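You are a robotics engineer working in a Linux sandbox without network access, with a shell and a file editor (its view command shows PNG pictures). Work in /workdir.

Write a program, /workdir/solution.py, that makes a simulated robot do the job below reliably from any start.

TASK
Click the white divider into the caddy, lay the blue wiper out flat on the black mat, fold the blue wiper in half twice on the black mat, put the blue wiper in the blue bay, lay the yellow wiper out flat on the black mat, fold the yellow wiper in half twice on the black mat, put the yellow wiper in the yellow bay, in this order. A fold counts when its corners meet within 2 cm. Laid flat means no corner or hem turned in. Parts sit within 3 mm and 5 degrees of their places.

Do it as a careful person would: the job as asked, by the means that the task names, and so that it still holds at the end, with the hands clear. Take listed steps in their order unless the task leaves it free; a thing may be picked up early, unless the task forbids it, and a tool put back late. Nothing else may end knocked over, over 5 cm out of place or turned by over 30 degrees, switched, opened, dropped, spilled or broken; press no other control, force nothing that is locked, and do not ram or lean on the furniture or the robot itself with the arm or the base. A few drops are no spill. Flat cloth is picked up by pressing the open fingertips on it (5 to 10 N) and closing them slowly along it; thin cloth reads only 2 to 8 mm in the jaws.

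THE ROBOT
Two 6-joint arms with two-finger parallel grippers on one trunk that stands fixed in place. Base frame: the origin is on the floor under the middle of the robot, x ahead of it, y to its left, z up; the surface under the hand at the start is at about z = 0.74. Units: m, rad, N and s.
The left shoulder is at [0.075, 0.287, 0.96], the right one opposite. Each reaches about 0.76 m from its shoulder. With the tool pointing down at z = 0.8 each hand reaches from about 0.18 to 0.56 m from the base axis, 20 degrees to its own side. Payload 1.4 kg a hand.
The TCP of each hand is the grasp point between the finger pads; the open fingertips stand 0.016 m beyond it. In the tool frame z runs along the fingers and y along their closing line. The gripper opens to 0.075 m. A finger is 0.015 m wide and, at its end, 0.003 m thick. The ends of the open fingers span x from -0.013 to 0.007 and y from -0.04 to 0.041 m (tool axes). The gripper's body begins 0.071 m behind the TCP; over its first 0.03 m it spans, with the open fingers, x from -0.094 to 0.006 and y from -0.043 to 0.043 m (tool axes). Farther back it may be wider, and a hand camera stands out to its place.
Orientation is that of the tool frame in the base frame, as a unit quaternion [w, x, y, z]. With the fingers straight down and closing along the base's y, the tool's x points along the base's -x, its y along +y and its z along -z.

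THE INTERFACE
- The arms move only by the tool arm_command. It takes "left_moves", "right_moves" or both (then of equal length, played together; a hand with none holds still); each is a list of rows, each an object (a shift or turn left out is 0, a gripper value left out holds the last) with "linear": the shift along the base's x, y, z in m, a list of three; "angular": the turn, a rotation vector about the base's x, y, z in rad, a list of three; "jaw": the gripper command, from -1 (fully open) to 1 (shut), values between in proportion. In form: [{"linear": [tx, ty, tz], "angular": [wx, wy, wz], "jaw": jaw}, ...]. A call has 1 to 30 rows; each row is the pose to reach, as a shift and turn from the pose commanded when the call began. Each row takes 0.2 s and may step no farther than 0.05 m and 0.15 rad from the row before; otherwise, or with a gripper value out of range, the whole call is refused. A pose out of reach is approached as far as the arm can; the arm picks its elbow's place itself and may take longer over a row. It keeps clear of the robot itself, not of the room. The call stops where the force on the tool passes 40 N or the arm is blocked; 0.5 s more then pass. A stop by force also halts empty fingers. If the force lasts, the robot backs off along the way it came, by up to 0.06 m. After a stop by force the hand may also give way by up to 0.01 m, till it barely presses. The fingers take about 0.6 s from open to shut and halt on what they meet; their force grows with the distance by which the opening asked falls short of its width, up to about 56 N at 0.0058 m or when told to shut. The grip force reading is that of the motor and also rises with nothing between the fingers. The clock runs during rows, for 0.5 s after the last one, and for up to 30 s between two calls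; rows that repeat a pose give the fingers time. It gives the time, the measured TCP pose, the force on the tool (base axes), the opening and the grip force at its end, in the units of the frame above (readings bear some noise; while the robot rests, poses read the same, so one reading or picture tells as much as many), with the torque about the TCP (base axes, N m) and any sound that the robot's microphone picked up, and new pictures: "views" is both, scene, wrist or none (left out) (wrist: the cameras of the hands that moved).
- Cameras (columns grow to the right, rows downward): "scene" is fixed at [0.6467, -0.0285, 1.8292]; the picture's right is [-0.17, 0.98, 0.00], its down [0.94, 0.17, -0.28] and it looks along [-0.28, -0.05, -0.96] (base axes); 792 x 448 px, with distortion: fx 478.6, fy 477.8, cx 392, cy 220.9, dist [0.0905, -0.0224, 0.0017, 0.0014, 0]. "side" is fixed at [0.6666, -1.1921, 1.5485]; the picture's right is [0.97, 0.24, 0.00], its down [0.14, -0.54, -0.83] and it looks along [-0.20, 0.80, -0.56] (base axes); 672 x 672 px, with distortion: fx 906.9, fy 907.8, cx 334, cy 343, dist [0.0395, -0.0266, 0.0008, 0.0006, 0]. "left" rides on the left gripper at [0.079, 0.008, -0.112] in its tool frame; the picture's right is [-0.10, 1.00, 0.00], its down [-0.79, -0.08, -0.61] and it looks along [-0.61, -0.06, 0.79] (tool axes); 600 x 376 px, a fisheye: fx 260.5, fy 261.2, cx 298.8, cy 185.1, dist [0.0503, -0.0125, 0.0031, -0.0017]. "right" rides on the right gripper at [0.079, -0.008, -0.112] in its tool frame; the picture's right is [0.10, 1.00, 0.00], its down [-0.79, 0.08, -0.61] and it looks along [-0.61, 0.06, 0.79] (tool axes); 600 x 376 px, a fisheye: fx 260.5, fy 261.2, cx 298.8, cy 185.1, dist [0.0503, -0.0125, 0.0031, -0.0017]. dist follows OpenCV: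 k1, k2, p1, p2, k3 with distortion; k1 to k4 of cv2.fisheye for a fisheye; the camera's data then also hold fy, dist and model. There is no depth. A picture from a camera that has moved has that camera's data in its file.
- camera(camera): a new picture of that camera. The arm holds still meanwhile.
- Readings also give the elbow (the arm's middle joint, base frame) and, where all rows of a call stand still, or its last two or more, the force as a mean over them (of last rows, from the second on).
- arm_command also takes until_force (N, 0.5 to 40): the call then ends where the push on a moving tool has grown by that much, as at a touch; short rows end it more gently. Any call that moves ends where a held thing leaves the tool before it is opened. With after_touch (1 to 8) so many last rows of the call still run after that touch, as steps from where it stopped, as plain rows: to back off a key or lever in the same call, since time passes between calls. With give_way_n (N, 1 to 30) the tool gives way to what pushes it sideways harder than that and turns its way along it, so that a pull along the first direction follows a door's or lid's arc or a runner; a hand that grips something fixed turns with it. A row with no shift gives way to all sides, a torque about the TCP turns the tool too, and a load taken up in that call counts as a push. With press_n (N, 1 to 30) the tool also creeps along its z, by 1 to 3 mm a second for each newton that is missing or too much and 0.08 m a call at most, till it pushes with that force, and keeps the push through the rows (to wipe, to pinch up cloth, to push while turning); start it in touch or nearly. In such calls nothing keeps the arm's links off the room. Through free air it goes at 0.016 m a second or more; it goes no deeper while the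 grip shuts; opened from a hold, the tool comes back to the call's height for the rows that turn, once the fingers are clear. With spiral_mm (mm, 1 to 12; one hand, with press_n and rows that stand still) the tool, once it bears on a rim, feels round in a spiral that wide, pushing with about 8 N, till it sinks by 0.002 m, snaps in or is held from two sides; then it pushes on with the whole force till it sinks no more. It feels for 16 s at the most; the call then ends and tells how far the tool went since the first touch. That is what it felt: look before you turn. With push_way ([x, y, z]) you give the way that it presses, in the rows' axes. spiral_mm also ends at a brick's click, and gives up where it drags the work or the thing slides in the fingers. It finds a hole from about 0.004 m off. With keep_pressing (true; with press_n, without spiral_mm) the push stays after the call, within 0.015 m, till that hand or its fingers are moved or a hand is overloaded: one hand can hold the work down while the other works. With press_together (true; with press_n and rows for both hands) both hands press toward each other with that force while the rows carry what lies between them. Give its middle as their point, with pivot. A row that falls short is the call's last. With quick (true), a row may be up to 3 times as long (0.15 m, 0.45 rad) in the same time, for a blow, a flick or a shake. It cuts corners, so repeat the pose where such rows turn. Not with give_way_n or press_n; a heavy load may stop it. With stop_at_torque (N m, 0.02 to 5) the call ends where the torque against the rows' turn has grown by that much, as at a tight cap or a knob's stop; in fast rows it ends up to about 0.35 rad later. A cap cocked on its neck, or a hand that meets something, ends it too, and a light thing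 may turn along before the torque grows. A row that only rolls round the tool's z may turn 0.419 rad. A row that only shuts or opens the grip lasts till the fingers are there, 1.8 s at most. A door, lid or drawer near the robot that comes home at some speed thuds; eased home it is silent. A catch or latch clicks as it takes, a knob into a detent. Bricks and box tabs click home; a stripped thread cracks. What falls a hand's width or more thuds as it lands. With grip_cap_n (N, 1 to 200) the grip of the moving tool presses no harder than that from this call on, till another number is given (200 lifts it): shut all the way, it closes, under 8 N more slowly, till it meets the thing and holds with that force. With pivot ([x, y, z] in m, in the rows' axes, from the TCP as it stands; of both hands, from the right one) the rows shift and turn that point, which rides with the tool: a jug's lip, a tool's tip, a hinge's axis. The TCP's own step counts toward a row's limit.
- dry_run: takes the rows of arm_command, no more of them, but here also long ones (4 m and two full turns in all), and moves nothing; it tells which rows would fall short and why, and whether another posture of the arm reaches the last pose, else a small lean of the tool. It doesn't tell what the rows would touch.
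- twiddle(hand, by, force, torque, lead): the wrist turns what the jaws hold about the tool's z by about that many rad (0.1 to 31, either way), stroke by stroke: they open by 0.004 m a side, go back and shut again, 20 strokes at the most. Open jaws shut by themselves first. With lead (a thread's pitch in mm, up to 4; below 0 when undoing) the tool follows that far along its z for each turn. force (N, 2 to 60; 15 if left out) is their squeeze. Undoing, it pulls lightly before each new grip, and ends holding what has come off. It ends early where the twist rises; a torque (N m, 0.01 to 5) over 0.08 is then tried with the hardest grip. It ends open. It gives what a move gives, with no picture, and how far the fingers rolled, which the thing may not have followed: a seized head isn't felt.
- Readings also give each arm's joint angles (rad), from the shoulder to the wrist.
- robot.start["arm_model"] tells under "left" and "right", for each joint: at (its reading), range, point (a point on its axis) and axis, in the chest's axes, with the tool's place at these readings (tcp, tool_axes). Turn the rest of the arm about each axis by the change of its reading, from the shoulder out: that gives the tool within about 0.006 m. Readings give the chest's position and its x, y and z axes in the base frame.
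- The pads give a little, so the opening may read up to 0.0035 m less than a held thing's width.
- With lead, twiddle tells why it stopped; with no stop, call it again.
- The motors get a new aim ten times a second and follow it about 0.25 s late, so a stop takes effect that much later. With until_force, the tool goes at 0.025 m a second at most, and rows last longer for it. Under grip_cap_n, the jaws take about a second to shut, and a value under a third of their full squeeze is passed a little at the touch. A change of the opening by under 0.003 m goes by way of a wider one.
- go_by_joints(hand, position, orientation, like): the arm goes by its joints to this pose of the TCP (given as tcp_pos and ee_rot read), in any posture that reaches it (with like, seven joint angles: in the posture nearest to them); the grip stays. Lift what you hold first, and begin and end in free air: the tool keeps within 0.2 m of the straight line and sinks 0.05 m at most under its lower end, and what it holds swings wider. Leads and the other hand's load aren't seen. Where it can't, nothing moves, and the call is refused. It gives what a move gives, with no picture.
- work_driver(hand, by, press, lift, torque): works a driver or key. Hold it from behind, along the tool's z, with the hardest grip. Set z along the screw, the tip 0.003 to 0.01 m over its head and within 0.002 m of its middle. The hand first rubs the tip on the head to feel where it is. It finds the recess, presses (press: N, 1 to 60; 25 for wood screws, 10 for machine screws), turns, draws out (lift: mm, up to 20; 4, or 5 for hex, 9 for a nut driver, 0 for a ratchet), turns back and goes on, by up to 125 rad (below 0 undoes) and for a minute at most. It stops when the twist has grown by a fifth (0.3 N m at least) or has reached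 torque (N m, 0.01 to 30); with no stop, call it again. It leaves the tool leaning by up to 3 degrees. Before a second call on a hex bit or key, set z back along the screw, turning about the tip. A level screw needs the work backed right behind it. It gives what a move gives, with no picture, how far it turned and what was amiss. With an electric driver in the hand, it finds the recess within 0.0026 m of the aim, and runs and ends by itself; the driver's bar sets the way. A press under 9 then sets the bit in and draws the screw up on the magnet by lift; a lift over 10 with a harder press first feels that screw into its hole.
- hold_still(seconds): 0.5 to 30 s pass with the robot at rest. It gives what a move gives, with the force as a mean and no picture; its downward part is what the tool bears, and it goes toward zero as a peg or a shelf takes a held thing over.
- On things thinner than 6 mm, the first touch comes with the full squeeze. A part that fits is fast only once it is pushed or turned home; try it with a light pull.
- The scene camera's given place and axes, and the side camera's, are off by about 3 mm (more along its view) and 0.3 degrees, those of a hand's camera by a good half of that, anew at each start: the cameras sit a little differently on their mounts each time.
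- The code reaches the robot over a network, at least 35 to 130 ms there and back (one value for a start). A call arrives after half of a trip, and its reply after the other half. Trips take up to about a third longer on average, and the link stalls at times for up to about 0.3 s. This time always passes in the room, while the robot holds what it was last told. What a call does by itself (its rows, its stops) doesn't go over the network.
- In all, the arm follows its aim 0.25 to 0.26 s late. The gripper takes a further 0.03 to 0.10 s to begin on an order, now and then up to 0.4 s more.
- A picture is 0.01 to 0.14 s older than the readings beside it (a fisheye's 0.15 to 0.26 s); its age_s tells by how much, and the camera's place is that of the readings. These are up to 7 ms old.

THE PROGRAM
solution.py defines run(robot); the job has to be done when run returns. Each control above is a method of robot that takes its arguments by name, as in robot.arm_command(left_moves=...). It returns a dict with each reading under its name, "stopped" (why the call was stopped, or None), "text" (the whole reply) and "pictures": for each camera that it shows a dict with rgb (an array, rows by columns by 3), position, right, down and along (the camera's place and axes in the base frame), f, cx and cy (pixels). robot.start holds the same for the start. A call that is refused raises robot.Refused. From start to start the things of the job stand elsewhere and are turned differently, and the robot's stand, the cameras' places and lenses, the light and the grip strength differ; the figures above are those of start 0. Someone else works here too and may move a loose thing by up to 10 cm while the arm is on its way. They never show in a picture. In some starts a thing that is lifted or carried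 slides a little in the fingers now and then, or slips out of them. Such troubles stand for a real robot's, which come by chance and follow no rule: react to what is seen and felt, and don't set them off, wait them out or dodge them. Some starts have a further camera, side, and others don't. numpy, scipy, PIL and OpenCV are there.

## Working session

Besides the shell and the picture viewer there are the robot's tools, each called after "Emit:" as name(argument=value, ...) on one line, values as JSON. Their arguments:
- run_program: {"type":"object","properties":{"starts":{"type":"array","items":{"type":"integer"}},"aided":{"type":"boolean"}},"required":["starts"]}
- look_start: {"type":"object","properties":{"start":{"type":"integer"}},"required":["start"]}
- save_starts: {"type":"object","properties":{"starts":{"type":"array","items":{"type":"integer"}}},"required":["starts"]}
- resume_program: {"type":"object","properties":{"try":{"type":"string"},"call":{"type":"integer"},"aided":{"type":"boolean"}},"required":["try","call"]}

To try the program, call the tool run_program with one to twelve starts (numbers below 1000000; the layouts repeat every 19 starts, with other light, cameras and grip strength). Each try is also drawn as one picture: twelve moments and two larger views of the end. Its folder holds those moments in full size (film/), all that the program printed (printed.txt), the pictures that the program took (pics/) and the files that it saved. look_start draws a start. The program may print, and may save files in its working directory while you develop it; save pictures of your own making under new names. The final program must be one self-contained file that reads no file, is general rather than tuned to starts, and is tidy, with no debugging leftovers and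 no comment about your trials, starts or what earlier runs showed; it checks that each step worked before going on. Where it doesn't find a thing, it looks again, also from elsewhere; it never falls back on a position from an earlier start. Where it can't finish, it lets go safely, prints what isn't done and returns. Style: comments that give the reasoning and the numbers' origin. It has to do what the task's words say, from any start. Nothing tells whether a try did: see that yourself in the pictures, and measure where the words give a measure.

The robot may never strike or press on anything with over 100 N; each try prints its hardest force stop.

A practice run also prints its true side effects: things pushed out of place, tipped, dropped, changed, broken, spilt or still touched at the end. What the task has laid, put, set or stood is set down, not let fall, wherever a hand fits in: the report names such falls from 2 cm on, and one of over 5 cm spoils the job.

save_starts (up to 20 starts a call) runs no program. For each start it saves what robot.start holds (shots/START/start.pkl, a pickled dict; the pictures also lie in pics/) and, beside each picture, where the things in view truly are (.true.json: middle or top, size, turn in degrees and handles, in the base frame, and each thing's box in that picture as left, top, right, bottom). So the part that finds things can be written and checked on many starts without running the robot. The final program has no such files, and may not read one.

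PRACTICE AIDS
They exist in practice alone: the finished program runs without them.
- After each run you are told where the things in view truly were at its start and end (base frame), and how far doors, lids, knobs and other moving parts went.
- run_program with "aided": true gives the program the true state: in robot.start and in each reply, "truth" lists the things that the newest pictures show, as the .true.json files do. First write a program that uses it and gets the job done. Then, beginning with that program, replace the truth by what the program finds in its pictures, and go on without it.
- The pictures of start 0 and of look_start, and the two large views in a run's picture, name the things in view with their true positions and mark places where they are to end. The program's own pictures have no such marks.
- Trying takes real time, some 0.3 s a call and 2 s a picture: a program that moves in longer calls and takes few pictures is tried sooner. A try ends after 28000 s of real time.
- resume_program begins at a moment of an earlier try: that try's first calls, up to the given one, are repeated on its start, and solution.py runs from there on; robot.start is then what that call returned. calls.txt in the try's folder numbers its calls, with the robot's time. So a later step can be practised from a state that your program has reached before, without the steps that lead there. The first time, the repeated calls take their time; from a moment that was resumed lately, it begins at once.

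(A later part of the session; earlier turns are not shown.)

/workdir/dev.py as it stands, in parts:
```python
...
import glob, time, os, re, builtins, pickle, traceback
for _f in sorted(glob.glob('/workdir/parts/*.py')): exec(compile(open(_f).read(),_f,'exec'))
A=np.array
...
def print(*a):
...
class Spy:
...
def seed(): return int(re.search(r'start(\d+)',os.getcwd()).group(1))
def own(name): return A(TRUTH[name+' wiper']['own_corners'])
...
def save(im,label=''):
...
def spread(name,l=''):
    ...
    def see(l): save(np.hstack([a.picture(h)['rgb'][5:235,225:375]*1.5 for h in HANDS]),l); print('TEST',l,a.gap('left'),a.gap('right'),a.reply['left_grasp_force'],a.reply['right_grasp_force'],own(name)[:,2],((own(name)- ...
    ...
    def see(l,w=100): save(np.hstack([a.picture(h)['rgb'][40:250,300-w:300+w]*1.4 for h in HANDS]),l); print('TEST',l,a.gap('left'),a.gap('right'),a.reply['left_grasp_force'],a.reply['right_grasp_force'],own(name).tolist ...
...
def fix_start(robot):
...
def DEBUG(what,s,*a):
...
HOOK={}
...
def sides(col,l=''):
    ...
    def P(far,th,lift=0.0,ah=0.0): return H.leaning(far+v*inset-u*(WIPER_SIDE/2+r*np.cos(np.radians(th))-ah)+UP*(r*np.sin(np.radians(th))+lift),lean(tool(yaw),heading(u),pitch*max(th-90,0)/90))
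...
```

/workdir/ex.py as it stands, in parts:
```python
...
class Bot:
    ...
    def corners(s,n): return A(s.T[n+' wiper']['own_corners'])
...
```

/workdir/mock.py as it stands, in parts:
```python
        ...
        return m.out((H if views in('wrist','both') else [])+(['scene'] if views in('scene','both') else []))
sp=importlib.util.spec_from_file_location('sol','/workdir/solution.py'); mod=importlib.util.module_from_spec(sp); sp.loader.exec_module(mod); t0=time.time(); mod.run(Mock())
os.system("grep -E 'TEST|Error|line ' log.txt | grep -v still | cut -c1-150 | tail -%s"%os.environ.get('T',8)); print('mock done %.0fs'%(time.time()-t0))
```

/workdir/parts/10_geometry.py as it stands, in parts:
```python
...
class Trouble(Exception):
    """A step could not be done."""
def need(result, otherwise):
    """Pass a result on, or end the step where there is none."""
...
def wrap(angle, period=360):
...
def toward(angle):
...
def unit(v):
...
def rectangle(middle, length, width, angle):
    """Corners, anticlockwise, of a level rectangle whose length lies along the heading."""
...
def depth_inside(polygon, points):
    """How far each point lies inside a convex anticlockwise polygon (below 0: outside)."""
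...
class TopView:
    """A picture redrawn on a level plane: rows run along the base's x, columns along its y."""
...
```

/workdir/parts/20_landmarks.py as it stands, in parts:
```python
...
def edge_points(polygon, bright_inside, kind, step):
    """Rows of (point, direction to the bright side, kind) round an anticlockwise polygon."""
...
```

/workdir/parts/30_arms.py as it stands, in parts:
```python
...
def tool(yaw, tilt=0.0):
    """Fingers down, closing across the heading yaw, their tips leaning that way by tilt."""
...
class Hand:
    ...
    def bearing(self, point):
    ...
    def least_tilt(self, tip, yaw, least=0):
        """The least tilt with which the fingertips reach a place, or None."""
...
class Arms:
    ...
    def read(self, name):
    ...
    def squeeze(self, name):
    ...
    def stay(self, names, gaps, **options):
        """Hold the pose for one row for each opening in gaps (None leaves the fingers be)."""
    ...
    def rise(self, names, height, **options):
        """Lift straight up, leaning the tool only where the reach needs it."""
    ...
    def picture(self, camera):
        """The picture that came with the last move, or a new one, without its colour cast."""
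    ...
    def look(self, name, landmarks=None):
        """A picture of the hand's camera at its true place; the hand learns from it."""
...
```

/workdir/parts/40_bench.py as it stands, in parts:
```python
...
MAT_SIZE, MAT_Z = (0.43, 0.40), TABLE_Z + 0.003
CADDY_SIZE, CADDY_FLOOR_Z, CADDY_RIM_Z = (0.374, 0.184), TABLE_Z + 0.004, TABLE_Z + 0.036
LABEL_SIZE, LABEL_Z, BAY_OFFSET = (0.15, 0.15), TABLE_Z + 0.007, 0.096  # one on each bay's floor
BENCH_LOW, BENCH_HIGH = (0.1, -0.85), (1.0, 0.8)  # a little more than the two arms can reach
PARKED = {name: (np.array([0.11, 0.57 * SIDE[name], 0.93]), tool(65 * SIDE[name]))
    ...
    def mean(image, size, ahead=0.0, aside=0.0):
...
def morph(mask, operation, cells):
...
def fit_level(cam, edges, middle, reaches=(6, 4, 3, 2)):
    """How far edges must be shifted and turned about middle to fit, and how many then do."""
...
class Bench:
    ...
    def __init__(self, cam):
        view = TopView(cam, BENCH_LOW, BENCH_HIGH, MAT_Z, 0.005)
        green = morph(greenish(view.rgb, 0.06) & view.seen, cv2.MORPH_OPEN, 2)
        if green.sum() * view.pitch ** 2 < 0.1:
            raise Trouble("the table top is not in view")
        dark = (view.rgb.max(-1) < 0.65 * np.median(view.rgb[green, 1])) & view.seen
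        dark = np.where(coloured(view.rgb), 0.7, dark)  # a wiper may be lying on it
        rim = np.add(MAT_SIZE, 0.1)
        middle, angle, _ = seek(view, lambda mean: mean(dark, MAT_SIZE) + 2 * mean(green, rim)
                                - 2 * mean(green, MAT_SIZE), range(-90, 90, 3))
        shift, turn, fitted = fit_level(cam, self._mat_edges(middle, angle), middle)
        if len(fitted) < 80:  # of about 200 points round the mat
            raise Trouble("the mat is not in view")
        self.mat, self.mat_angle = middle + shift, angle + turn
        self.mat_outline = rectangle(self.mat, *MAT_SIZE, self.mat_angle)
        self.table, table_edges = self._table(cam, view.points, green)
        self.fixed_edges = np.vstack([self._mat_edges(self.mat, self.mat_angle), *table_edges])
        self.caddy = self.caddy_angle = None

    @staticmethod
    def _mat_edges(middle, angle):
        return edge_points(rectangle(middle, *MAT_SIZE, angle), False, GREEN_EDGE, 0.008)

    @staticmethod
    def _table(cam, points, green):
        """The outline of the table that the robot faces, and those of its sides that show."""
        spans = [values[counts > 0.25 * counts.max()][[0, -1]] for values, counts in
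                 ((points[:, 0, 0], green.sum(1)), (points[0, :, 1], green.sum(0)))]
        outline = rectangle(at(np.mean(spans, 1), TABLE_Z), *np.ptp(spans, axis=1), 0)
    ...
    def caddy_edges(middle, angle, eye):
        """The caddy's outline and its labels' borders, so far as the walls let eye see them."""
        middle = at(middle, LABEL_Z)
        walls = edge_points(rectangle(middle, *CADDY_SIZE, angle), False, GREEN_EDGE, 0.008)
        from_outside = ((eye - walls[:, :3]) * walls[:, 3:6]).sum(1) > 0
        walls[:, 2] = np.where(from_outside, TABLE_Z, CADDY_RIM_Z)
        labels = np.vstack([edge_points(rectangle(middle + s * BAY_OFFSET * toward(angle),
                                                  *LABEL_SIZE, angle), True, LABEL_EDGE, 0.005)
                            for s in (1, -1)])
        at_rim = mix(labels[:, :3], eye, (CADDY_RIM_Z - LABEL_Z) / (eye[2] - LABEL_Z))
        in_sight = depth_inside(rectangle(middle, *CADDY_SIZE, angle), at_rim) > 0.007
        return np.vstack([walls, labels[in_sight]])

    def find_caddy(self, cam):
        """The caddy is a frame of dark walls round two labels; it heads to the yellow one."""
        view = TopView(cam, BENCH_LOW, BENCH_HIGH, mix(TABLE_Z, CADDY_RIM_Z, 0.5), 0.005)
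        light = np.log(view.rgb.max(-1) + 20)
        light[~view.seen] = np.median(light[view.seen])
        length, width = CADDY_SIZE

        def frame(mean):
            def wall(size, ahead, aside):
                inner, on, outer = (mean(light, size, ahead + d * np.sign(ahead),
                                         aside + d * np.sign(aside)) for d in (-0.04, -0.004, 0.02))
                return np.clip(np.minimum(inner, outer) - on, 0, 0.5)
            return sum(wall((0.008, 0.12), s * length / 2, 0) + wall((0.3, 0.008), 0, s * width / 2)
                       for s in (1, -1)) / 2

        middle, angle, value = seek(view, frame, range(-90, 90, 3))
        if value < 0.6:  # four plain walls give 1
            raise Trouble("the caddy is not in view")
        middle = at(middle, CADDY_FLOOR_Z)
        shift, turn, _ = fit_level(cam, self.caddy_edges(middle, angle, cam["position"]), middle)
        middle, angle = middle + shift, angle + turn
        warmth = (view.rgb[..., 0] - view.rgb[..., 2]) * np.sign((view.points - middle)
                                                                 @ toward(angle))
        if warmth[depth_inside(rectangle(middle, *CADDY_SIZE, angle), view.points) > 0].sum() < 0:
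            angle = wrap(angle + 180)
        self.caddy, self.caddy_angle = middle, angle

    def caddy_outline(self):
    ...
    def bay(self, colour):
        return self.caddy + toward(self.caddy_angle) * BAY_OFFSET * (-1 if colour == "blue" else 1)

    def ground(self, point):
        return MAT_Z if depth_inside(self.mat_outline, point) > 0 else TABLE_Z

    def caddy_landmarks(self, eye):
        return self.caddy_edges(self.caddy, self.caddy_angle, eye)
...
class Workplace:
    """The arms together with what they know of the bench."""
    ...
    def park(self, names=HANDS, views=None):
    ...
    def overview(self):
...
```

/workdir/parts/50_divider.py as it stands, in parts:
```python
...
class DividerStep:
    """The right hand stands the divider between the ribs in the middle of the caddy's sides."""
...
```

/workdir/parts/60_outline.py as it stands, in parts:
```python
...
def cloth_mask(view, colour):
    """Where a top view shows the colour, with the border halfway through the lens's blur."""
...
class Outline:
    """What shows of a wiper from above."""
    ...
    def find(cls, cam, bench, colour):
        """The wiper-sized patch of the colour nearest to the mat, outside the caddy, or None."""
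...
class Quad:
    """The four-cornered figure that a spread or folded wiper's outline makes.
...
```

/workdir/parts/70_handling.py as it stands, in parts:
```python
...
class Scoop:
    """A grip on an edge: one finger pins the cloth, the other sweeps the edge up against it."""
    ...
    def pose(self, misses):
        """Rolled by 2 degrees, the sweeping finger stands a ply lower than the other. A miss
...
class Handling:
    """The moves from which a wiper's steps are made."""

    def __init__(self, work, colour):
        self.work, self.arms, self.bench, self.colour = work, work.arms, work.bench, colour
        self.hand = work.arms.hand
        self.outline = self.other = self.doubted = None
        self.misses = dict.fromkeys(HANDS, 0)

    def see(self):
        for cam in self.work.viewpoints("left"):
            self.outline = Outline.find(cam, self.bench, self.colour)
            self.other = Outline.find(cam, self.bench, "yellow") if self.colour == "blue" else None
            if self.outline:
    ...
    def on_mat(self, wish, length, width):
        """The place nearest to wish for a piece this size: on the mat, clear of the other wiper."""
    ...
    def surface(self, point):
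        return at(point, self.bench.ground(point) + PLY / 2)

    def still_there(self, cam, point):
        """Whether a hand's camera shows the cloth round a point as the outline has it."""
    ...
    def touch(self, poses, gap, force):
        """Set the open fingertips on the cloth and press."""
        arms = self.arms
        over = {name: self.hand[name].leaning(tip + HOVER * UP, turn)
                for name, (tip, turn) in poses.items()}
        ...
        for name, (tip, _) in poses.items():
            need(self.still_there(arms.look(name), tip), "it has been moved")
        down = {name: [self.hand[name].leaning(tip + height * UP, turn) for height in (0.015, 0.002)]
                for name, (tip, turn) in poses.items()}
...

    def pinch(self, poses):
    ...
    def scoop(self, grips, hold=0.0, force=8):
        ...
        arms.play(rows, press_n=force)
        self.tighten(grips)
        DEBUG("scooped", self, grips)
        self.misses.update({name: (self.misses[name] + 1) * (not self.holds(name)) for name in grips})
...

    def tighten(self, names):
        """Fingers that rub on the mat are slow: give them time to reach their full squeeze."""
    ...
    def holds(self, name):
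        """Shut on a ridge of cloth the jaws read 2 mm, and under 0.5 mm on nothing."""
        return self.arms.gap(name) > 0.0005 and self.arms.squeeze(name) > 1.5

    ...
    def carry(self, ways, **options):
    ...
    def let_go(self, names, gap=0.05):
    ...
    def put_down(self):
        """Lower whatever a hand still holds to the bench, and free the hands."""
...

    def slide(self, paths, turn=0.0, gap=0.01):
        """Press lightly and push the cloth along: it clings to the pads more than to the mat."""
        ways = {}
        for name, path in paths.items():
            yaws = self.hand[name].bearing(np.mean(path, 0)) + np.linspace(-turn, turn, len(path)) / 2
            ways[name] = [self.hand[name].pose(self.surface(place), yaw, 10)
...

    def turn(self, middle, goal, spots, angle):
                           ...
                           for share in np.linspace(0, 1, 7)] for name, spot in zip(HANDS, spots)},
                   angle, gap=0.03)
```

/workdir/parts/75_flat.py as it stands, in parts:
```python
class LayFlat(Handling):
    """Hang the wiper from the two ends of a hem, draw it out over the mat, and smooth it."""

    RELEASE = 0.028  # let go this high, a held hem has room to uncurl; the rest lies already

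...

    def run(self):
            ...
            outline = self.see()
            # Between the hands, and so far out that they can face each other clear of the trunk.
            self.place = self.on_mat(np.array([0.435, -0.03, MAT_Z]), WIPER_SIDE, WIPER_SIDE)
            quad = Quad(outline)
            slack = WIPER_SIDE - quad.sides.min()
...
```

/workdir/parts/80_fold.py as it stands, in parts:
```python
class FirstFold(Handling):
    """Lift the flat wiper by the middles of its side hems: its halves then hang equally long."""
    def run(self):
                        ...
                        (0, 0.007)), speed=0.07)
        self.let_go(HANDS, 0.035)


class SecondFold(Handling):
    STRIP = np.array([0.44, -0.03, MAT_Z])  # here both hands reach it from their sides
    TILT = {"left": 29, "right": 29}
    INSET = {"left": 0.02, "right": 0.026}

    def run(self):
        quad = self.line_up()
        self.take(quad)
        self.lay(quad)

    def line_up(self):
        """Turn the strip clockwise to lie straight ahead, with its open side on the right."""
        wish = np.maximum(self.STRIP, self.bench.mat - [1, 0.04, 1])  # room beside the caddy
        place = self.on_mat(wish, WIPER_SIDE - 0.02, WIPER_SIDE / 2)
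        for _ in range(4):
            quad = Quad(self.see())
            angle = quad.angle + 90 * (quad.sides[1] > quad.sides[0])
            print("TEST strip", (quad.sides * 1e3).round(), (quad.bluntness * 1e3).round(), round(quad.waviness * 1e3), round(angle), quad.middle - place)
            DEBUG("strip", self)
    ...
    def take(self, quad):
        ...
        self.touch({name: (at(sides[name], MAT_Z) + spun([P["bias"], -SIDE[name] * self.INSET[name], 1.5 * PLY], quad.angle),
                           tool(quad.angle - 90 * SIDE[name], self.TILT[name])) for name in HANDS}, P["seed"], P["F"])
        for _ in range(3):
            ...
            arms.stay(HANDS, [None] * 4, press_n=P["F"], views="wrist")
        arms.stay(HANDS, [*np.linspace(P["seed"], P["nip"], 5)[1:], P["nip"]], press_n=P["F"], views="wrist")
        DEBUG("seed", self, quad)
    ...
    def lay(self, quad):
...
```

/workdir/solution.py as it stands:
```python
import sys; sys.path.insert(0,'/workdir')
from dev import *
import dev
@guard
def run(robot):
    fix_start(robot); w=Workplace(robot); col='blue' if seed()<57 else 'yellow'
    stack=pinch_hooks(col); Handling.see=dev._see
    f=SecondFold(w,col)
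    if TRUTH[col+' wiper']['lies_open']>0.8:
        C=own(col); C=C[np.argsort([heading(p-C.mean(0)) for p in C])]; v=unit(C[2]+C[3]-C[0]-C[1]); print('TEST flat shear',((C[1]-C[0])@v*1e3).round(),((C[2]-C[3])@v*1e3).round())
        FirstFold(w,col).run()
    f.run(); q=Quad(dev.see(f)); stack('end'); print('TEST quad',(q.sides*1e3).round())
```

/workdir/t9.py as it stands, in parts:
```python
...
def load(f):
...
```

```bash
cd /workdir; grep -n -A22 "^def d_tow" dev.py | cut -c1-330; grep -n -A8 "^def fix_start\|^def DEBUG\|^def see\|^_see" dev.py | cut -c1-250 | head -50; cat runs/057_start2/solution.py; grep -n -A32 "def take" tmp/80_fold_v2.py
```

```text
237:def d_tow(a,name,bay,pin,yaw,zc=0.812,tilt=0):
238-    h='right'; W=[(at(pin,0.76),tool(yaw,tilt))]; tail=pin-toward(yaw-90)*0.08; p=pin.copy(); stage=at(bay,0)+[0,0.17,0]
239-    while p[1]>bay[1]+0.13:
240-        p=p+unit([np.clip((bay[0]-p[0])*12,-1,1),-1,0])*0.02; d=unit(at(p-tail,0)); tail=p-d*0.08
241-        W.append((at(p,np.interp(p[1]-bay[1],[0.13,0.2],[zc,0.76])),tool(wrap(heading(d)+90),tilt)))
242-    for k in range(2):
243-        if a.move({h:W},speed=0.07,views='wrist'): break
244-    spread(name,'at wall'); sideat(a,p)
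245-    R=tool(0,tilt); a.move({h:(at(bay,zc)+[0,0.03,0],R)},speed=0.06,views='wrist'); a.look(h); spread(name,'over'); sideat(a,bay+[0,0.05,0])
246-    a.move({h:[(at(bay,0.78)+[0,-0.03,0],R),(at(bay,0.757)+[0,-0.055,0],R)]},speed=0.05,views='wrist'); spread(name,'down'); sideat(a,bay)
247-    a.play({h:[(a.commanded[h][0],a.commanded[h][1],g) for g in(0.02,0.03,0.04,0.04)]}); spread(name,'open')
248-    a.rise([h],0.08,speed=0.06,views='wrist'); spread(name,'free'); save(a.picture(h)['rgb'][:260,100:500]); sideat(a,bay); show(name)
249-def DEBUG(what,s,*a):
250-    if what in HOOK: HOOK[what](s,*a)
251-HOOK={}
252-_see=Handling.see
253-def see(s):
254-    o=_see(s); m=s.bench.mat+[0,0.15*(o.middle[1]>s.bench.mat[1]+0.2),0]; v=TopView(LAST[0],m-[.26,.23,0],m+[.26,.29,0],o.view.z,.001); im=np.clip(v.rgb,0,255).astype(np.uint8); I=lambda p:tuple(np.round(v.cell(p)).astype(int))
255-    if s.colour+' wiper' in TRUTH:
256-        e=s.bench.mat-TRUTH['black mat']['top']
257-        for i,p in enumerate(own(s.colour)+e): cv2.circle(im,I(p),3,(255,0,0),-1); cv2.putText(im,str(i),I(p),0,0.7,(255,255,255),2)
258-    H=o.hems()
259-    if H: cv2.line(im,I(H[0][1].tip),I(H[0][2].tip),(0,255,0),1)
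39:def seed(): return int(re.search(r'start(\d+)',os.getcwd()).group(1))
40-def own(name): return A(TRUTH[name+' wiper']['own_corners'])
41-def show(n):
42-    t=TRUTH.get(n+' wiper')
43-    if t: print('   TRUTH',n,t['own_corners'],t['lies_open'],t['top_z'])
44-_n=[0]
45-def save(im,label=''):
46-    im=np.ascontiguousarray(np.clip(im,0,255).astype(np.uint8)); cv2.putText(im,label,(4,im.shape[0]-6),0,0.45,(255,255,255),1)
47-    _n[0]+=1; cv2.imwrite('s%03d.png'%_n[0],im[:,:,::-1]); print('SNAP',_n[0],label)
--
231:def fix_start(robot):
232-    if 'arm_model' not in robot.start: robot.start['arm_model']=pickle.load(open('/workdir/shots/%d/start.pkl'%(seed()%19),'rb'))['arm_model']
233-def keep(c,label):
234-    _n[0]+=1; pickle.dump((dict(c,rgb=np.clip(c['rgb'],0,255).astype(np.uint8)),dict(TRUTH)),open('k%03d_%s.pkl'%(_n[0],label),'wb'))
235-def sideat(a,p,r=110,k=1.5,l=''):
236-    c=a.picture('side'); u,v=project(c,p).astype(int); save(cv2.resize(c['rgb'][max(v-r,0):v+r*3//4,max(u-r,0):u+r],None,fx=k,fy=k),l)
237-def d_tow(a,name,bay,pin,yaw,zc=0.812,tilt=0):
238-    h='right'; W=[(at(pin,0.76),tool(yaw,tilt))]; tail=pin-toward(yaw-90)*0.08; p=pin.copy(); stage=at(bay,0)+[0,0.17,0]
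239-    while p[1]>bay[1]+0.13:
--
249:def DEBUG(what,s,*a):
250-    if what in HOOK: HOOK[what](s,*a)
251-HOOK={}
252:_see=Handling.see
253:def see(s):
254-    o=_see(s); m=s.bench.mat+[0,0.15*(o.middle[1]>s.bench.mat[1]+0.2),0]; v=TopView(LAST[0],m-[.26,.23,0],m+[.26,.29,0],o.view.z,.001); im=np.clip(v.rgb,0,255).astype(np.uint8); I=lambda p:tuple(np.round(v.cell(p)).astype(int))
255-    if s.colour+' wiper' in TRUTH:
256-        e=s.bench.mat-TRUTH['black mat']['top']
257-        for i,p in enumerate(own(s.colour)+e): cv2.circle(im,I(p),3,(255,0,0),-1); cv2.putText(im,str(i),I(p),0,0.7,(255,255,255),2)
258-    H=o.hems()
259-    if H: cv2.line(im,I(H[0][1].tip),I(H[0][2].tip),(0,255,0),1)
260-    x,y=I(s.bench.mat+[0,0.15*(o.middle[1]>s.bench.mat[1]+0.2),0]); t=TRUTH.get(s.colour+' wiper',{})
261-    save(cv2.resize(im,(300,300),interpolation=cv2.INTER_AREA),'%.2f/%s d%.1f'%(o.share,t.get('lies_open'),H[0][0] if H else 99)); show(s.colour)
import sys; sys.path.insert(0,'/workdir')
from dev import *
@guard
def run(robot):
    a,m=true_arms(robot); name='blue'; h='right'; bay=A(TRUTH['blue bay']['top']); c=A([0.445,-0.06,0.752])
    if runno()==57:
        P={h:(c,tool(-45))}; d_down(a,P,0.07,3); z=a.where(h)[0][2]
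        a.move({h:(at(c+[-0.03,-0.05,0],z),tool(45))},speed=0.04,press_n=3); a.rise([h],0.07,views='wrist'); spread(name,'turned'); sideat(a,c); show(name)
        pin=at(TRUTH['blue wiper']['centre'],0.745)+[0,-0.07+0.03,0]; yaw=d_plough(a,h,pin,-90,0.045,F=8,hold=0.008,yaw=0)
    else:
        pin=at(c,0.745)+[-0.07+0.03,0,0]; yaw=d_plough(a,h,pin,180,0.045,F=8,hold=0.008,yaw=-90)
    spread(name,'gripped'); d_tow(a,name,bay,pin,yaw)
64:    def take(self, quad):
65-        arms, way = self.arms, toward(quad.angle)
66-        sides = {"left": quad.corners[2:].mean(0), "right": quad.corners[:2].mean(0)}
67-        self.touch({name: (at(sides[name], MAT_Z) + spun([P["bias"], -SIDE[name] * self.INSET[name], 1.5 * PLY], quad.angle),
68-                           tool(quad.angle - 90 * SIDE[name], self.TILT[name])) for name in HANDS}, P["wide"], P["F"])
69-        for _ in range(3):
70-            miss = {name: P["bias"] - self.off_middle(name, quad.angle) for name in HANDS}
71-            if max(map(abs, miss.values())) < 0.0015:
72-                break
73-            arms.glide({name: [(tip + miss[name] * way + height * UP, turn) for height in (0.02, 0.004)]
74-                        for name, (tip, turn) in arms.commanded.items()}, speed=0.05)
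75-            arms.stay(HANDS, [None] * 4, press_n=P["F"], views="wrist")
76-        arms.stay(HANDS, [*np.linspace(P["wide"], P["narrow"], 7)[1:], P["narrow"]], press_n=P["F"], views="wrist")
77-        DEBUG("ruck", self, quad)
78-        if P["lift"]:
79-            arms.glide({name: (tip + P["lift"] * UP, turn) for name, (tip, turn) in arms.commanded.items()}, rest=1)
80-            arms.stay(HANDS, [0.014, 0.007, P["hold"], P["hold"], P["hold"]], views="wrist")
81-        else:
82-            arms.stay(HANDS, [0.014, 0.007, P["hold"], P["hold"], P["hold"]], press_n=P["F"], views="wrist")
83-        DEBUG("held", self, quad)
84-
85-    def lay(self, quad):
86-        drop = WIPER_SIDE / 2 - 0.025
87-        crease = self.on_mat(at((0.4, quad.middle[1]), MAT_Z), WIPER_SIDE / 2, WIPER_SIDE / 2) - [0.05, 0, 0]
88-
89-        def path(*stations):
90-            return {name: [self.hand[name].leaning(
91-                crease + [ahead, SIDE[name] * (quad.sides[1::2].mean() / 2 - self.INSET[name] + P["taut"]), height],
92-                tool(-90 * SIDE[name], self.TILT[name])) for ahead, height in stations] for name in HANDS}
93-
94-        self.arms.rise(HANDS, 0.08, speed=0.06)
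95-        self.carry(path((drop + 0.07, drop + 0.035)), speed=0.08, rest=4)
96-        DEBUG("hung", self)
```

```bash
cd /workdir; grep -E "^#|TEST" runs/057_start2/log.txt | cut -c1-150 | tail -26; python3 - <<'E'
import json,glob,numpy as np
for s in range(19):
    T={x['name']:x for x in (lambda j:j if isinstance(j,list) else j.get('things',j.get('truth')))(json.load(open(glob.glob(f'shots/{s}/**/*scene.true.json',recursive=True)[0])))}
    g=lambda n:np.round((T[n].get('centre') or T[n].get('top'))[:2],2).tolist()
    y=np.array(g('yellow bay'))
    print(s,'mat',g('black mat'),'ybay',g('yellow bay'),'r %.3f'%np.hypot(y[0]-.06,y[1]-.055+.3),'B',g('blue wiper'),'Y',g('yellow wiper'),T['wiper caddy'].get('turn_deg',T['wiper caddy'].get('turn')))
E
```

```text
#1 d_down/glide t306(+5.5) | r [0.4421, -0.0588, 0.8394] F[-2.45, -0.74, 0.01] gap 70.2 g0
#2 d_down/glide t308(+2.1) | r [0.449, -0.0624, 0.7694] F[-0.8, -0.1, 0.7] gap 70.2 g0
#3 d_down/stay t310(+1.4) | r [0.4484, -0.0631, 0.7629] F[-1.62, -0.55, 1.53] gap 70.2 g0
#4 glide t313(+3.5) | r [0.4104, -0.1188, 0.7633] F[1.7, 3.8, 4.6] gap 70.0 g0
#5 rise/glide t315(+1.8) | r [0.4159, -0.1182, 0.8284] F[0.26, 0.04, -1.02] gap 70.1 g0
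TEST turned spread 16 [[0, 0, 0], [4, -2, 6], [6, 11, 5], [0, -4, 2]] top 0.762
#7 d_plough/glide t318(+2.8) | r [0.4223, -0.1714, 0.8316] F[3.01, 1.03, -0.44] gap 45.3 g0
#8 d_plough/glide t320(+2.0) | r [0.4183, -0.1677, 0.7639] F[0.8, -0.1, 0.2] gap 45.3 g0
#9 d_plough/stay t321(+1.5) | r [0.4178, -0.1679, 0.7605] F[-0.83, -1.2, 7.42] gap 45.1 g0
#10 d_plough t323(+1.8) | r [0.4158, -0.155, 0.761] F[-1.0, -3.5, 9.3] gap 7.5 g6
TEST gripped spread 16 [[0, 0, 0], [3, -1, 5], [5, 11, 6], [0, -4, 1]] top 0.768
#11 d_tow/glide t329(+6.0) | r [0.359, -0.34, 0.8244] F[-0.77, 0.27, -0.3] gap 6.4 g1
TEST at wall spread 16 [[0, 0, 0], [4, 2, 5], [4, 15, 6], [0, -1, 2]] top 0.827
#13 d_tow/glide t332(+2.8) | r [0.3527, -0.421, 0.8246] F[-2.24, 1.01, 0.06] gap 6.4 g1
TEST over spread 15 [[0, 0, 0], [5, 3, 13], [2, 15, 0], [0, 1, 4]] top 0.827
#15 d_tow/glide t336(+3.6) | r [0.3535, -0.5008, 0.7669] F[-0.97, 2.16, 3.51] gap 7.2 g4
TEST down spread 17 [[0, 0, 0], [7, -10, 5], [4, 7, 7], [1, -3, 1]] top 0.776
#17 d_tow t337(+1.8) | r [0.3554, -0.504, 0.7659] F[-0.4, 0.43, 1.17] gap 40.3 g0
TEST open spread 16 [[0, 0, 0], [8, -8, 5], [4, 8, 7], [1, -2, 1]] top 0.772
#18 d_tow/rise/glide t340(+2.6) | r [0.3573, -0.4996, 0.8382] F[0.64, -0.77, -1.0] gap 40.3 g0
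TEST free spread 16 [[0, 0, 0], [8, -8, 5], [4, 8, 7], [1, -2, 1]] top 0.772
0 mat [0.47, -0.09] ybay [0.54, -0.46] r 0.526 B [0.31, 0.23] Y [0.61, 0.21] None
1 mat [0.52, 0.01] ybay [0.59, -0.36] r 0.542 B [0.4, 0.32] Y [0.65, 0.31] None
2 mat [0.47, -0.09] ybay [0.54, -0.46] r 0.526 B [0.32, 0.25] Y [0.58, 0.2] None
3 mat [0.42, -0.14] ybay [0.49, -0.51] r 0.505 B [0.25, 0.2] Y [0.54, 0.17] None
4 mat [0.47, -0.14] ybay [0.54, -0.51] r 0.548 B [0.32, 0.21] Y [0.59, 0.16] None
5 mat [0.42, -0.04] ybay [0.49, -0.41] r 0.461 B [0.26, 0.3] Y [0.54, 0.2] None
6 mat [0.42, 0.06] ybay [0.49, -0.31] r 0.435 B [0.26, 0.41] Y [0.52, 0.42] None
7 mat [0.47, -0.04] ybay [0.54, -0.41] r 0.508 B [0.32, 0.29] Y [0.64, 0.29] None
8 mat [0.47, -0.04] ybay [0.54, -0.41] r 0.508 B [0.31, 0.3] Y [0.6, 0.28] None
9 mat [0.42, -0.04] ybay [0.49, -0.41] r 0.461 B [0.3, 0.27] Y [0.57, 0.25] None
10 mat [0.42, -0.14] ybay [0.49, -0.51] r 0.505 B [0.28, 0.18] Y [0.55, 0.16] None
11 mat [0.42, 0.01] ybay [0.49, -0.36] r 0.445 B [0.3, 0.32] Y [0.56, 0.36] None
12 mat [0.47, -0.09] ybay [0.54, -0.46] r 0.526 B [0.32, 0.23] Y [0.61, 0.19] None
13 mat [0.47, -0.14] ybay [0.54, -0.51] r 0.548 B [0.34, 0.19] Y [0.59, 0.12] None
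14 mat [0.47, 0.01] ybay [0.54, -0.36] r 0.494 B [0.34, 0.32] Y [0.65, 0.3] None
15 mat [0.47, 0.06] ybay [0.54, -0.31] r 0.484 B [0.32, 0.37] Y [0.58, 0.34] None
16 mat [0.52, 0.01] ybay [0.59, -0.36] r 0.542 B [0.4, 0.32] Y [0.65, 0.35] None
17 mat [0.47, -0.04] ybay [0.54, -0.41] r 0.508 B [0.34, 0.27] Y [0.58, 0.24] None
18 mat [0.52, 0.01] ybay [0.59, -0.36] r 0.542 B [0.37, 0.35] Y [0.63, 0.25] None
```

```bash
cd /workdir; cp parts/80_fold.py tmp/80_fold_seed.py; python3 - <<'E'
import re
def sub(f,a,b):
    s=open(f).read(); assert s.count(a)==1,(f,a,s.count(a)); open(f,'w').write(s.replace(a,b))
f='parts/80_fold.py'; s=open(f).read()
i=s.index('        arms.stay(HANDS, [*np.linspace(P["seed"]'); j=s.index('        arms.stay(HANDS, [*np.linspace(P["wide"]')
s=s[:i]+s[j:]; s=s.replace('P["seed"], P["F"]','P["wide"], P["F"]')
s=re.sub(r'P = dict\(.*','P = dict(F=5, bias=0.002, wide=0.074, narrow=0.028, lift=0.01, hold=0, taut=0, roll=45)',s)
s=s.replace('''        self.let_go(HANDS, 0.035)
''','''        self.let_go(HANDS, 0.035)
        self.check()

    def check(self):
        """Corners that miss each other by 2 cm lengthen the strip by that, or widen it by half."""
        quad = Quad(self.see())
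        print("TEST fold1", round(self.outline.share, 3), (quad.sides * 1e3).round(), (quad.bluntness * 1e3).round(), round(quad.waviness * 1e3))
        DEBUG("fold1", self)
        across = 2 * (quad.sides[::2].max() - WIPER_SIDE / 2 + PLY)
        need(np.hypot(max(across, 0), quad.sides[1] - WIPER_SIDE) < 0.02 and self.outline.share > 0.45,
             "the corners of the first fold do not meet")
''')
s=s.replace('''        self.lay(quad)

''','''        self.lay(quad)
        self.check()

    def check(self):
        quad = Quad(self.see())
        print("TEST fold2", round(self.outline.share, 3), (quad.sides * 1e3).round(), (quad.bluntness * 1e3).round(), round(quad.waviness * 1e3))
        DEBUG("fold2", self, quad)
        need(quad.sides.max() < P.get("most", 0.156) and self.outline.share > 0.22, "the corners of the second fold do not meet")

''')
open(f,'w').write(s)
f='parts/40_bench.py'
sub(f,'''    @staticmethod
    def caddy_edges(middle, angle, eye):''','''    def caddy_edges(self, middle, angle, eye):''')
sub(f,'''        labels = np.vstack([edge_points(rectangle(middle + s * BAY_OFFSET * toward(angle),
                                                  *LABEL_SIZE, angle), True, LABEL_EDGE, 0.005)
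                            for s in (1, -1)])
''','''        bare = [middle + BAYS[colour] * toward(angle) for colour in self.empty_bays]
        labels = np.reshape([edge_points(rectangle(label, *LABEL_SIZE, angle), True, LABEL_EDGE, 0.005)
                             for label in bare], (-1, walls.shape[1]))
''')
sub(f,'''LABEL_SIZE, LABEL_Z, BAY_OFFSET = (0.15, 0.15), TABLE_Z + 0.007, 0.096  # one on each bay's floor
''','''LABEL_SIZE, LABEL_Z = (0.15, 0.15), TABLE_Z + 0.007  # one on each bay's floor
BAYS = {"blue": -0.096, "yellow": 0.096}  # from the caddy's middle along its length
''')
sub(f,'''        self.caddy = self.caddy_angle = None
''','''        self.caddy = self.caddy_angle = None
        self.empty_bays = list(BAYS)
''')
sub(f,'''        shift, turn, _ = fit_level(cam, self.caddy_edges(middle, angle, cam["position"]), middle)
        middle, angle = middle + shift, angle + turn
''','')
sub(f,'''        self.caddy, self.caddy_angle = middle, angle
''','''        shift, turn, _ = fit_level(cam, self.caddy_edges(middle, angle, cam["position"]), middle)
        self.caddy, self.caddy_angle = middle + shift, angle + turn
''')
sub(f,'''toward(self.caddy_angle) * BAY_OFFSET * (-1 if colour == "blue" else 1)''','''toward(self.caddy_angle) * BAYS[colour]''')
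sub(f,'''    def ground(self, point):
''','''    def ground(self, point):
        if depth_inside(self.caddy_outline(), point) > 0:
            return LABEL_Z
''')
f='parts/70_handling.py'
sub(f,'''    """The moves from which a wiper's steps are made."""

''','''    """The moves from which a wiper's steps are made."""

    PLIES = 1

''')
sub(f,'self.bench.ground(point) + PLY / 2)','self.bench.ground(point) + PLY * (self.PLIES - 0.5))')
sub(f,'''            need(self.still_there(arms.look(name), tip), "it has been moved")''','''            cam = arms.look(name)
            need(self.outline is None or self.still_there(cam, tip), "it has been moved")''')
sub(f,'''    def slide(self, paths, turn=0.0, gap=0.01):''','''    def slide(self, paths, twists=0.0, gap=0.01):''')
sub(f,'''np.linspace(-turn, turn, len(path)) / 2''','''twists * np.ones(len(path))''')
sub(f,'''                   angle, gap=0.03)''','''                   np.linspace(-angle, angle, 7) / 2, gap=0.03)''')
open('parts/85_stow.py','w').write('''

class ShakeOut(Handling):
    """Undo a poor fold: hung from a corner of its top ply, the wiper falls open."""

    def run(self):
        hand, drop = self.hand["right"], WIPER_SIDE * 2 ** 0.5 - 0.05
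        quad = Quad(self.see())
        # After either fold, the far right corner is one of the cloth's own.
        spot = quad.corners[1] + 0.05 * unit(quad.middle - quad.corners[1])
        self.pinch({"right": hand.pose(self.surface(spot) + PLY * UP, hand.bearing(spot), 10)})
        middle = self.on_mat(LayFlat.PLACE, WIPER_SIDE, WIPER_SIDE)

        def path(*stations):
            places = [middle + [0, aside, height] for aside, height in stations]
            return {"right": [hand.pose(place, hand.bearing(place), 10) for place in places]}

        self.arms.rise(["right"], 0.06)
        self.carry(path((0.05, 0.2), (0.12, drop + 0.02)), rest=5)
        DEBUG("shaken", self)
        self.carry(path((0.1, drop - 0.08), (-0.12, 0.04), (-0.15, LayFlat.RELEASE)), speed=0.1)
        self.let_go(["right"])


class Stow(Handling):
    """Tow the folded wiper by its second crease over the caddy's wall: so it cannot fall open."""

    PLIES = 4
    HOLD = 0.008  # this opening holds the crease with about 5 N and does not shift its plies

    def __init__(self, work, colour):
        super().__init__(work, colour)
        self.crease = 180  # the heading in which the second crease lies from the wiper's middle
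        self.bay = self.way = None

    def run(self):
        bench = self.bench
        bench.empty_bays.remove(self.colour)
        for _ in range(10):
            cam = self.work.overview()
            bench.find_caddy(cam)
            self.bay, self.way = bench.bay(self.colour), wrap(bench.caddy_angle, 180) - 90
            self.outline, overhang = Outline.find(cam, bench, self.colour), self.overhang(cam)
            DEBUG("stow", self, cam, overhang)
            if not overhang and not self.outline:
                return
            try:
                if overhang:
                    self.free(overhang)
                elif self.line_up(Quad(self.outline)):
                    self.tow(Quad(self.outline))
            except Trouble as trouble:
                print(f"Putting the {self.colour} wiper away: {trouble}; trying again.")
                self.let_go(["right"], 0.04)
        raise Trouble("it is not inside its bay")

    def overhang(self, cam):
        """How far the cloth reaches back over the wall that it is towed across; 0 if it is off it."""
        view = TopView(cam, self.bay - 0.25, self.bay + 0.25, CADDY_RIM_Z, 0.002)
        points = view.points[morph(cloth_mask(view, self.colour), cv2.MORPH_OPEN, 2)]
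        back = (self.bay - points) @ toward(self.way) - CADDY_SIZE[1] / 2
        return back.max() if np.sum((back > 0.004) & (back < 0.01)) > 5 else 0

    def free(self, overhang):
        """Slide cloth that lies across the wall off it, to the side on which most of it lies."""
        wall, inside = -CADDY_SIZE[1] / 2, WIPER_SIDE / 2 - overhang
        stroke = (wall + inside - 0.04, 0.05) if inside > 0.06 else (wall - overhang + 0.02, -0.26)
        self.outline = None
        self.slide({"right": self.bay + np.outer(stroke, toward(self.way))})

    def line_up(self, quad):
        """Whether it lies before its bay with the crease ahead. If not, it is slid there."""
        self.crease += wrap(quad.angle - self.crease, 90)
        turn, place = wrap(self.way - self.crease), self.bay - 0.25 * toward(self.way)
        place[0] = min(place[0], 0.52)  # farther out, the hand can no longer turn it
        print("TEST stage", round(turn), quad.middle - place)
        if abs(turn) < 25 and norm(quad.middle - place) < 0.05:
            return True
        # The cloth follows four fifths of the hand's turn. It is turned first, near the robot,
        # since a hand that reaches far must lean straight outward.
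        pivot = np.minimum(mix(quad.middle, place, 0.5), [0.45, 1, 1])
        twist = np.clip(turn / 0.8, -100, 100)
        self.slide({"right": [*np.linspace(quad.middle, pivot, 6), place]},
                   np.array([*np.linspace(-0.8, 0.2, 6), 0.2]) * twist, gap=0.07)
        self.crease += 0.8 * twist
        return False

    def tow(self, quad):
        hand, way = self.hand["right"], toward(self.way)
        edge = quad.corners[np.argsort(quad.corners @ toward(self.crease))[2:]].mean(0)
        pin = self.surface(edge - 0.031 * toward(self.crease))
        # Lifted by the time it gets to the wall, the crease goes on nearly to the far wall.
        stations = [at(self.bay + ahead * way, CADDY_FLOOR_Z + height) for ahead, height in
                    ((-0.12, 0.068), (0.03, 0.068), (0.045, 0.036), (0.058, 0.015))]
        stations[1] -= 0.06 * way
        stations[2] -= 0.015 * way
        poses = [(pin, wrap(self.crease + 90)), *((place, self.way + 90) for place in stations)]
        tilt = max(need(hand.least_tilt(*pose), "the bay is out of reach") for pose in poses)
        print("TEST tow tilt", tilt)
        self.scoop({"right": Scoop(pin - 3 * PLY * UP, self.crease, poses[0][1], tilt, 0.031)}, self.HOLD)
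        poses = [(place, tool(yaw, tilt)) for place, yaw in poses]
        self.carry({"right": poses[1]}, speed=0.06, views="wrist")
        need(self.arms.look("right")["located"], "the caddy is not where it was")
        DEBUG("wall", self)
        self.carry({"right": poses[2:]}, speed=0.06)
        DEBUG("in", self)
        self.let_go(["right"], 0.04)


def fold_neatly(work, colour):
    for _ in range(P.get("tries", 5)):
        LayFlat(work, colour).run()
        try:
            FirstFold(work, colour).run()
            return SecondFold(work, colour).run()
        except Trouble as trouble:
            print(f"Folding the {colour} wiper: {trouble}; starting over.")
        shake = ShakeOut(work, colour)
        for _ in range(3):
            shake.put_down()
            try:
                shake.run()
                break
            except Trouble as trouble:
                print(f"Unfolding the {colour} wiper: {trouble}.")
    raise Trouble("its corners do not meet")


def run(robot):
    steps = [("click the divider in", lambda: DividerStep(work).run())]
    for colour in BAYS:
        steps += [(f"lay out and fold the {colour} wiper", lambda c=colour: fold_neatly(work, c)),
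                  (f"put the {colour} wiper in its bay", lambda c=colour: Stow(work, c).run())]
    work = None
    try:
        work = Workplace(robot)
        while steps:
            steps[0][1]()
            print("Done:", steps.pop(0)[0])
    except (Trouble, robot.Refused) as trouble:
        print(f"Giving up: {trouble}. Not done: {'; '.join(name for name, _ in steps)}.")
        if work:
            Handling(work, None).put_down()
            work.park()
''')
sub(f,'''        self.tighten(grips)
''','''        if not hold:
            self.tighten(grips)
''')
sub(f,'''        return self.arms.gap(name) > 0.0005 and self.arms.squeeze(name) > 1.5''','''        return self.arms.gap(name) > 0.0005''')
f='parts/75_flat.py'
sub(f,'''    RELEASE = 0.028''','''    # Between the hands, and so far out that they can face each other clear of the trunk.
    PLACE = np.array([0.435, -0.03, MAT_Z])
    RELEASE = 0.028''')
sub(f,'''            # Between the hands, and so far out that they can face each other clear of the trunk.
            self.place = self.on_mat(np.array([0.435, -0.03, MAT_Z]),''','''            self.place = self.on_mat(self.PLACE,''')
E
cat > build.py <<'E'
"""Concatenate the parts into a self-contained solution.py."""
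import glob,re,sys
s=''.join(open(f).read() for f in sorted(glob.glob('/workdir/parts/*.py')))
s=''.join(l for l in s.splitlines(True) if not re.match(r'\s*(print\("TEST|DEBUG\()',l))
s=re.sub(r'\n{4,}','\n\n\n',s).rstrip()+'\n'
open('/workdir/solution.py','w').write(s); compile(s,'s','exec'); print(len(s.splitlines()),'lines; long:',sum(len(l)>100 for l in s.splitlines()))
E
cat >> dev.py <<'E'

def stow_hooks():
    def st(s,cam,oh):
        m=s.bay+[0,0.12,0]; v=TopView(cam,m-[.17,.25,0],m+[.17,.3,0],0.755,.0013); save(v.rgb,'oh %.0f'%(oh*1e3)); spread(s.colour,'stow oh %.0f'%(oh*1e3))
    def wr(l): return lambda s:(save(s.arms.picture('right')['rgb'][:300,80:520]*1.3,l),spread(s.colour,l+' %.1f/%.0f'%(s.arms.gap('right')*1e3,s.arms.squeeze('right'))))
    HOOK.update({'stow':st,'wall':wr('wall'),'in':wr('in')})
E
cat > solution.py <<'E'
import sys; sys.path.insert(0,'/workdir')
from dev import *
import dev
@guard
def run(robot):
    fix_start(robot); w=Workplace(robot); col='blue' if seed()<57 else 'yellow'
    stow_hooks(); Stow(w,col).run()
E
grep -n "Handling.see\|LAST" dev.py | cut -c1-140 | head -5; N=25 python3 mock.py 0 0.47,-0.03,0.145,0.142,0
```

```text
252:_see=Handling.see
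254:    o=_see(s); m=s.bench.mat+[0,0.15*(o.middle[1]>s.bench.mat[1]+0.2),0]; v=TopView(LAST[0],m-[.26,.23,0],m+[.26,.29,0],o.view.z,.001); 
264:Handling.see=see
275:LAST=[None]; _ov=Workplace.overview
276:def ov(s): LAST[0]=_ov(s); return LAST[0]
  File "/workdir/parts/70_handling.py", line 164, in slide
  File "/workdir/parts/30_arms.py", line 223, in move
  File "/workdir/parts/30_arms.py", line 231, in glide
  File "/workdir/parts/30_arms.py", line 189, in play
  File "/workdir/dev.py", line 18, in f
  File "/workdir/mock.py", line 33, in arm_command
  File "/workdir/mock.py", line 23, in out
AssertionError: ENOUGH
EXC
mock done 23s
```

Emit:
resume_program(try="147_start63", call=77, aided=true)

```text
start 63: the program ran to its end; ended at 470 s after 76 calls; force stops 0; side effects: none; picture: runs/151_start63/film.png
truly, at the start (base frame, m): white divider middle [0.374, -0.18, 0.771], turned 0.0 degrees; blue wiper middle [0.258, 0.406, 0.758], its own corners [[0.194, 0.498, 0.741], [0.236, 0.398, 0.741], [0.264, 0.302, 0.741], [0.332, 0.482, 0.743]], 32% lying open; black mat top [0.42, 0.06, 0.743], turned -90.0 degrees; blue bay top [0.306, -0.31, 0.744], turned -90.0 degrees; yellow wiper middle [0.522, 0.423, 0.757], its own corners [[0.493, 0.494, 0.741], [0.582, 0.436, 0.741], [0.597, 0.344, 0.741], [0.404, 0.427, 0.741]], 34% lying open; yellow bay top [0.494, -0.31, 0.744], turned -90.0 degrees; wiper caddy middle [0.4, -0.31, 0.758], turned -90.0 degrees
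truly, at the end (base frame, m): white divider middle [0.374, -0.18, 0.771], turned 0.0 degrees; blue wiper middle [0.258, 0.406, 0.758], its own corners [[0.194, 0.498, 0.741], [0.236, 0.398, 0.741], [0.264, 0.302, 0.741], [0.333, 0.481, 0.743]], 32% lying open; black mat top [0.42, 0.06, 0.743], turned -90.0 degrees; blue bay top [0.306, -0.31, 0.744], turned -90.0 degrees; yellow wiper middle [0.502, -0.154, 0.756], its own corners [[0.58, -0.133, 0.752], [0.57, -0.091, 0.751], [0.568, -0.08, 0.755], [0.563, -0.105, 0.754]], 23% lying open; yellow bay top [0.494, -0.31, 0.744], turned -90.0 degrees; wiper caddy middle [0.4, -0.31, 0.758], turned -90.0 degrees
EXC
```

Emit:
resume_program(try="143_start42", call=69, aided=true)

```text
start 42: the program ran to its end; ended at 412 s after 75 calls; force stops 6, the hardest at 53 N; side effects: none; picture: runs/152_start42/film.png
truly, at the start (base frame, m): white divider middle [0.428, -0.382, 0.771], turned -3.0 degrees; blue wiper middle [0.319, 0.212, 0.76], its own corners [[0.259, 0.302, 0.741], [0.279, 0.21, 0.741], [0.308, 0.121, 0.741], [0.396, 0.278, 0.743]], 29% lying open; black mat top [0.47, -0.14, 0.743], turned -90.0 degrees; blue bay top [0.356, -0.51, 0.744], turned -90.0 degrees; yellow wiper middle [0.588, 0.162, 0.758], its own corners [[0.612, 0.222, 0.743], [0.636, 0.136, 0.741], [0.6, 0.046, 0.745], [0.488, 0.24, 0.741]], 32% lying open; yellow bay top [0.544, -0.51, 0.744], turned -90.0 degrees; wiper caddy middle [0.45, -0.51, 0.758], turned -90.0 degrees
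truly, at the end (base frame, m): white divider middle [0.419, -0.551, 0.775], turned 2.0 degrees; blue wiper middle [0.355, -0.488, 0.752], its own corners [[0.403, -0.422, 0.778], [0.403, -0.421, 0.773], [0.407, -0.422, 0.766], [0.42, -0.453, 0.747]], 23% lying open; black mat top [0.47, -0.14, 0.743], turned -90.0 degrees; blue bay top [0.356, -0.51, 0.744], turned -90.0 degrees; yellow wiper middle [0.588, 0.162, 0.758], its own corners [[0.612, 0.222, 0.743], [0.636, 0.136, 0.741], [0.6, 0.046, 0.745], [0.488, 0.24, 0.741]], 32% lying open; yellow bay top [0.544, -0.51, 0.744], turned -90.0 degrees; wiper caddy middle [0.45, -0.51, 0.758], turned -90.0 degrees; folded blue t-shirt middle [0.452, 0.751, 0.769], turned -89.0 degrees; folded blue t-shirt middle [0.46, 0.742, 0.749], turned -91.0 degrees
EXC
```

```bash
/workdir/lg 151 152 260 '>>|Trouble|Error|TEST|line |again'
```

```text
21:49:58
== 151_start63 153 470.4 s
stow oh 0 spread 16 [[0, 0, 0], [-9, -3, -7], [7, 0, -7], [2, 4, -3]] top 0.763
stage 91 [-0.0215  0.0664  0.0015]
stow oh 0 spread 16 [[0, 0, 0], [2, -13, -6], [7, 2, -6], [1, 0, -2]] top 0.761
stage 26 [0.0123 0.016  0.0015]
stow oh 0 spread 16 [[0, 0, 0], [10, -9, -6], [7, 7, -6], [3, 1, -2]] top 0.761
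stage -4 [-0.0059  0.0041  0.0015]
tow tilt 0.0
Putting the yellow wiper away: the caddy is not where it was; trying again.
stow oh 0 spread 16 [[0, 0, 0], [5, -1, -5], [1, 15, -4], [-3, 7, -1]] top 0.766
stage -3 [-0.0078 -0.0461  0.0015]
tow tilt 0
Putting the yellow wiper away: the caddy is not where it was; trying again.
stow oh 136 spread 33 [[0, 0, 0], [-7, 21, -5], [-9, 32, -1], [-13, 20, -2]] top 0.814
stow oh 0 spread 32 [[0, 0, 0], [-7, 20, -4], [-9, 31, 0], [-14, 21, -1]] top 0.773
stage 6 [ 0.0006 -0.0525  0.0015]
stow oh 0 spread 32 [[0, 0, 0], [-8, 19, -4], [-12, 30, 0], [-15, 19, -1]] top 0.768
stage -1 [-0.0071 -0.0096  0.0015]
tow tilt 0.0
Putting the yellow wiper away: the caddy is not where it was; trying again.
stow oh 152 spread 46 [[0, 0, 0], [-9, 33, -4], [-12, 44, 0], [-16, 23, -2]] top 0.804
stow oh 0 spread 46 [[0, 0, 0], [-9, 33, -3], [-12, 44, 1], [-16, 23, -1]] top 0.784
stage 4 [ 0.0036 -0.0512  0.0015]
stow oh 0 spread 43 [[0, 0, 0], [-10, 30, -2], [-13, 41, 2], [-16, 21, 0]] top 0.771
stage -1 [-0.0064 -0.0106  0.0015]
tow tilt 0.0
>> stopped in row 4 (right hand): the held thing left the tool; the commanded pose is now the measured one
Putting the yellow wiper away: the caddy is not where it was; trying again.
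File "solution.py", line 7, in run
85_stow.py", line 55, in run
dev.Trouble: it is not inside its bay
== 152_start42 144 411.9 s
stow oh 0 spread 16 [[0, 0, 0], [-2, 3, -3], [-8, -1, -3], [-16, 0, 2]] top 0.771
stage 87 [0.0444 0.2166 0.0015]
stow oh 0 spread 15 [[0, 0, 0], [-3, -2, -3], [0, -9, -3], [-3, -15, 2]] top 0.773
stage 3 [0.0169 0.0203 0.0015]
tow tilt 0.0
>> stopped in row 3 (right hand): the held thing left the tool; the commanded pose is now the measured one
wall 7.4/0 spread 37 [[0, 0, 0], [-3, -2, -5], [1, -8, -5], [-2, -37, 1]] top 0.776
in 7.4/0 spread 37 [[0, 0, 0], [-3, -2, -5], [1, -8, -5], [-2, -37, 1]] top 0.776
stow oh 0 spread 37 [[0, 0, 0], [-3, -2, -5], [1, -8, -5], [-2, -37, 1]] top 0.776
stage 3 [0.0136 0.0028 0.0015]
tow tilt 0.0
>> stopped in row 6 (right hand): the held thing left the tool; the commanded pose is now the measured one
wall 6.4/0 spread 41 [[0, 0, 0], [-2, -2, -5], [2, -8, -5], [-4, -41, 1]] top 0.774
in 6.4/0 spread 41 [[0, 0, 0], [-2, -2, -5], [2, -8, -5], [-4, -41, 1]] top 0.774
stow oh 0 spread 41 [[0, 0, 0], [-2, -2, -5], [2, -8, -5], [-4, -41, 1]] top 0.774
stage 0 [ 0.0039 -0.0321  0.0015]
tow tilt 0.0
>> stopped in row 6 (right hand): the force on the tool passed its limit at 53 N (the readings are from after the stop); the commanded pose is now the measured one
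Putting the blue wiper away: a hand was blocked; trying again.
stow oh 0 spread 41 [[0, 0, 0], [-2, -2, -5], [2, -8, -5], [-4, -41, 1]] top 0.774
stage 0 [ 0.0037 -0.0339  0.0015]
tow tilt 0.0
>> stopped in row 6 (right hand): the force on the tool passed its limit at 53 N (the readings are from after the stop); the commanded pose is now the measured one
Putting the blue wiper away: a hand was blocked; trying again.
stow oh 0 spread 41 [[0, 0, 0], [-2, -2, -5], [2, -8, -5], [-4, -41, 1]] top 0.774
stage 0 [ 0.004  -0.033   0.0015]
tow tilt 0.0
>> stopped in row 7 (right hand): the force on the tool passed its limit at 48 N (the readings are from after the stop); the commanded pose is now the measured one
Putting the blue wiper away: a hand was blocked; trying again.
stow oh 0 spread 41 [[0, 0, 0], [-2, -2, -5], [2, -8, -5], [-4, -41, 1]] top 0.774
stage 0 [ 0.0039 -0.0326  0.0015]
tow tilt 0.0
>> stopped in row 7 (right hand): the force on the tool passed its limit at 47 N (the readings are from after the stop); the commanded pose is now the measured one
Putting the blue wiper away: a hand was blocked; trying again.
stow oh 0 spread 41 [[0, 0, 0], [-2, -2, -5], [2, -8, -5], [-3, -41, 1]] top 0.773
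stage -1 [ 0.0038 -0.0309  0.0015]
tow tilt 0.0
>> stopped in row 7 (right hand): the force on the tool passed its limit at 47 N (the readings are from after the stop); the commanded pose is now the measured one
```

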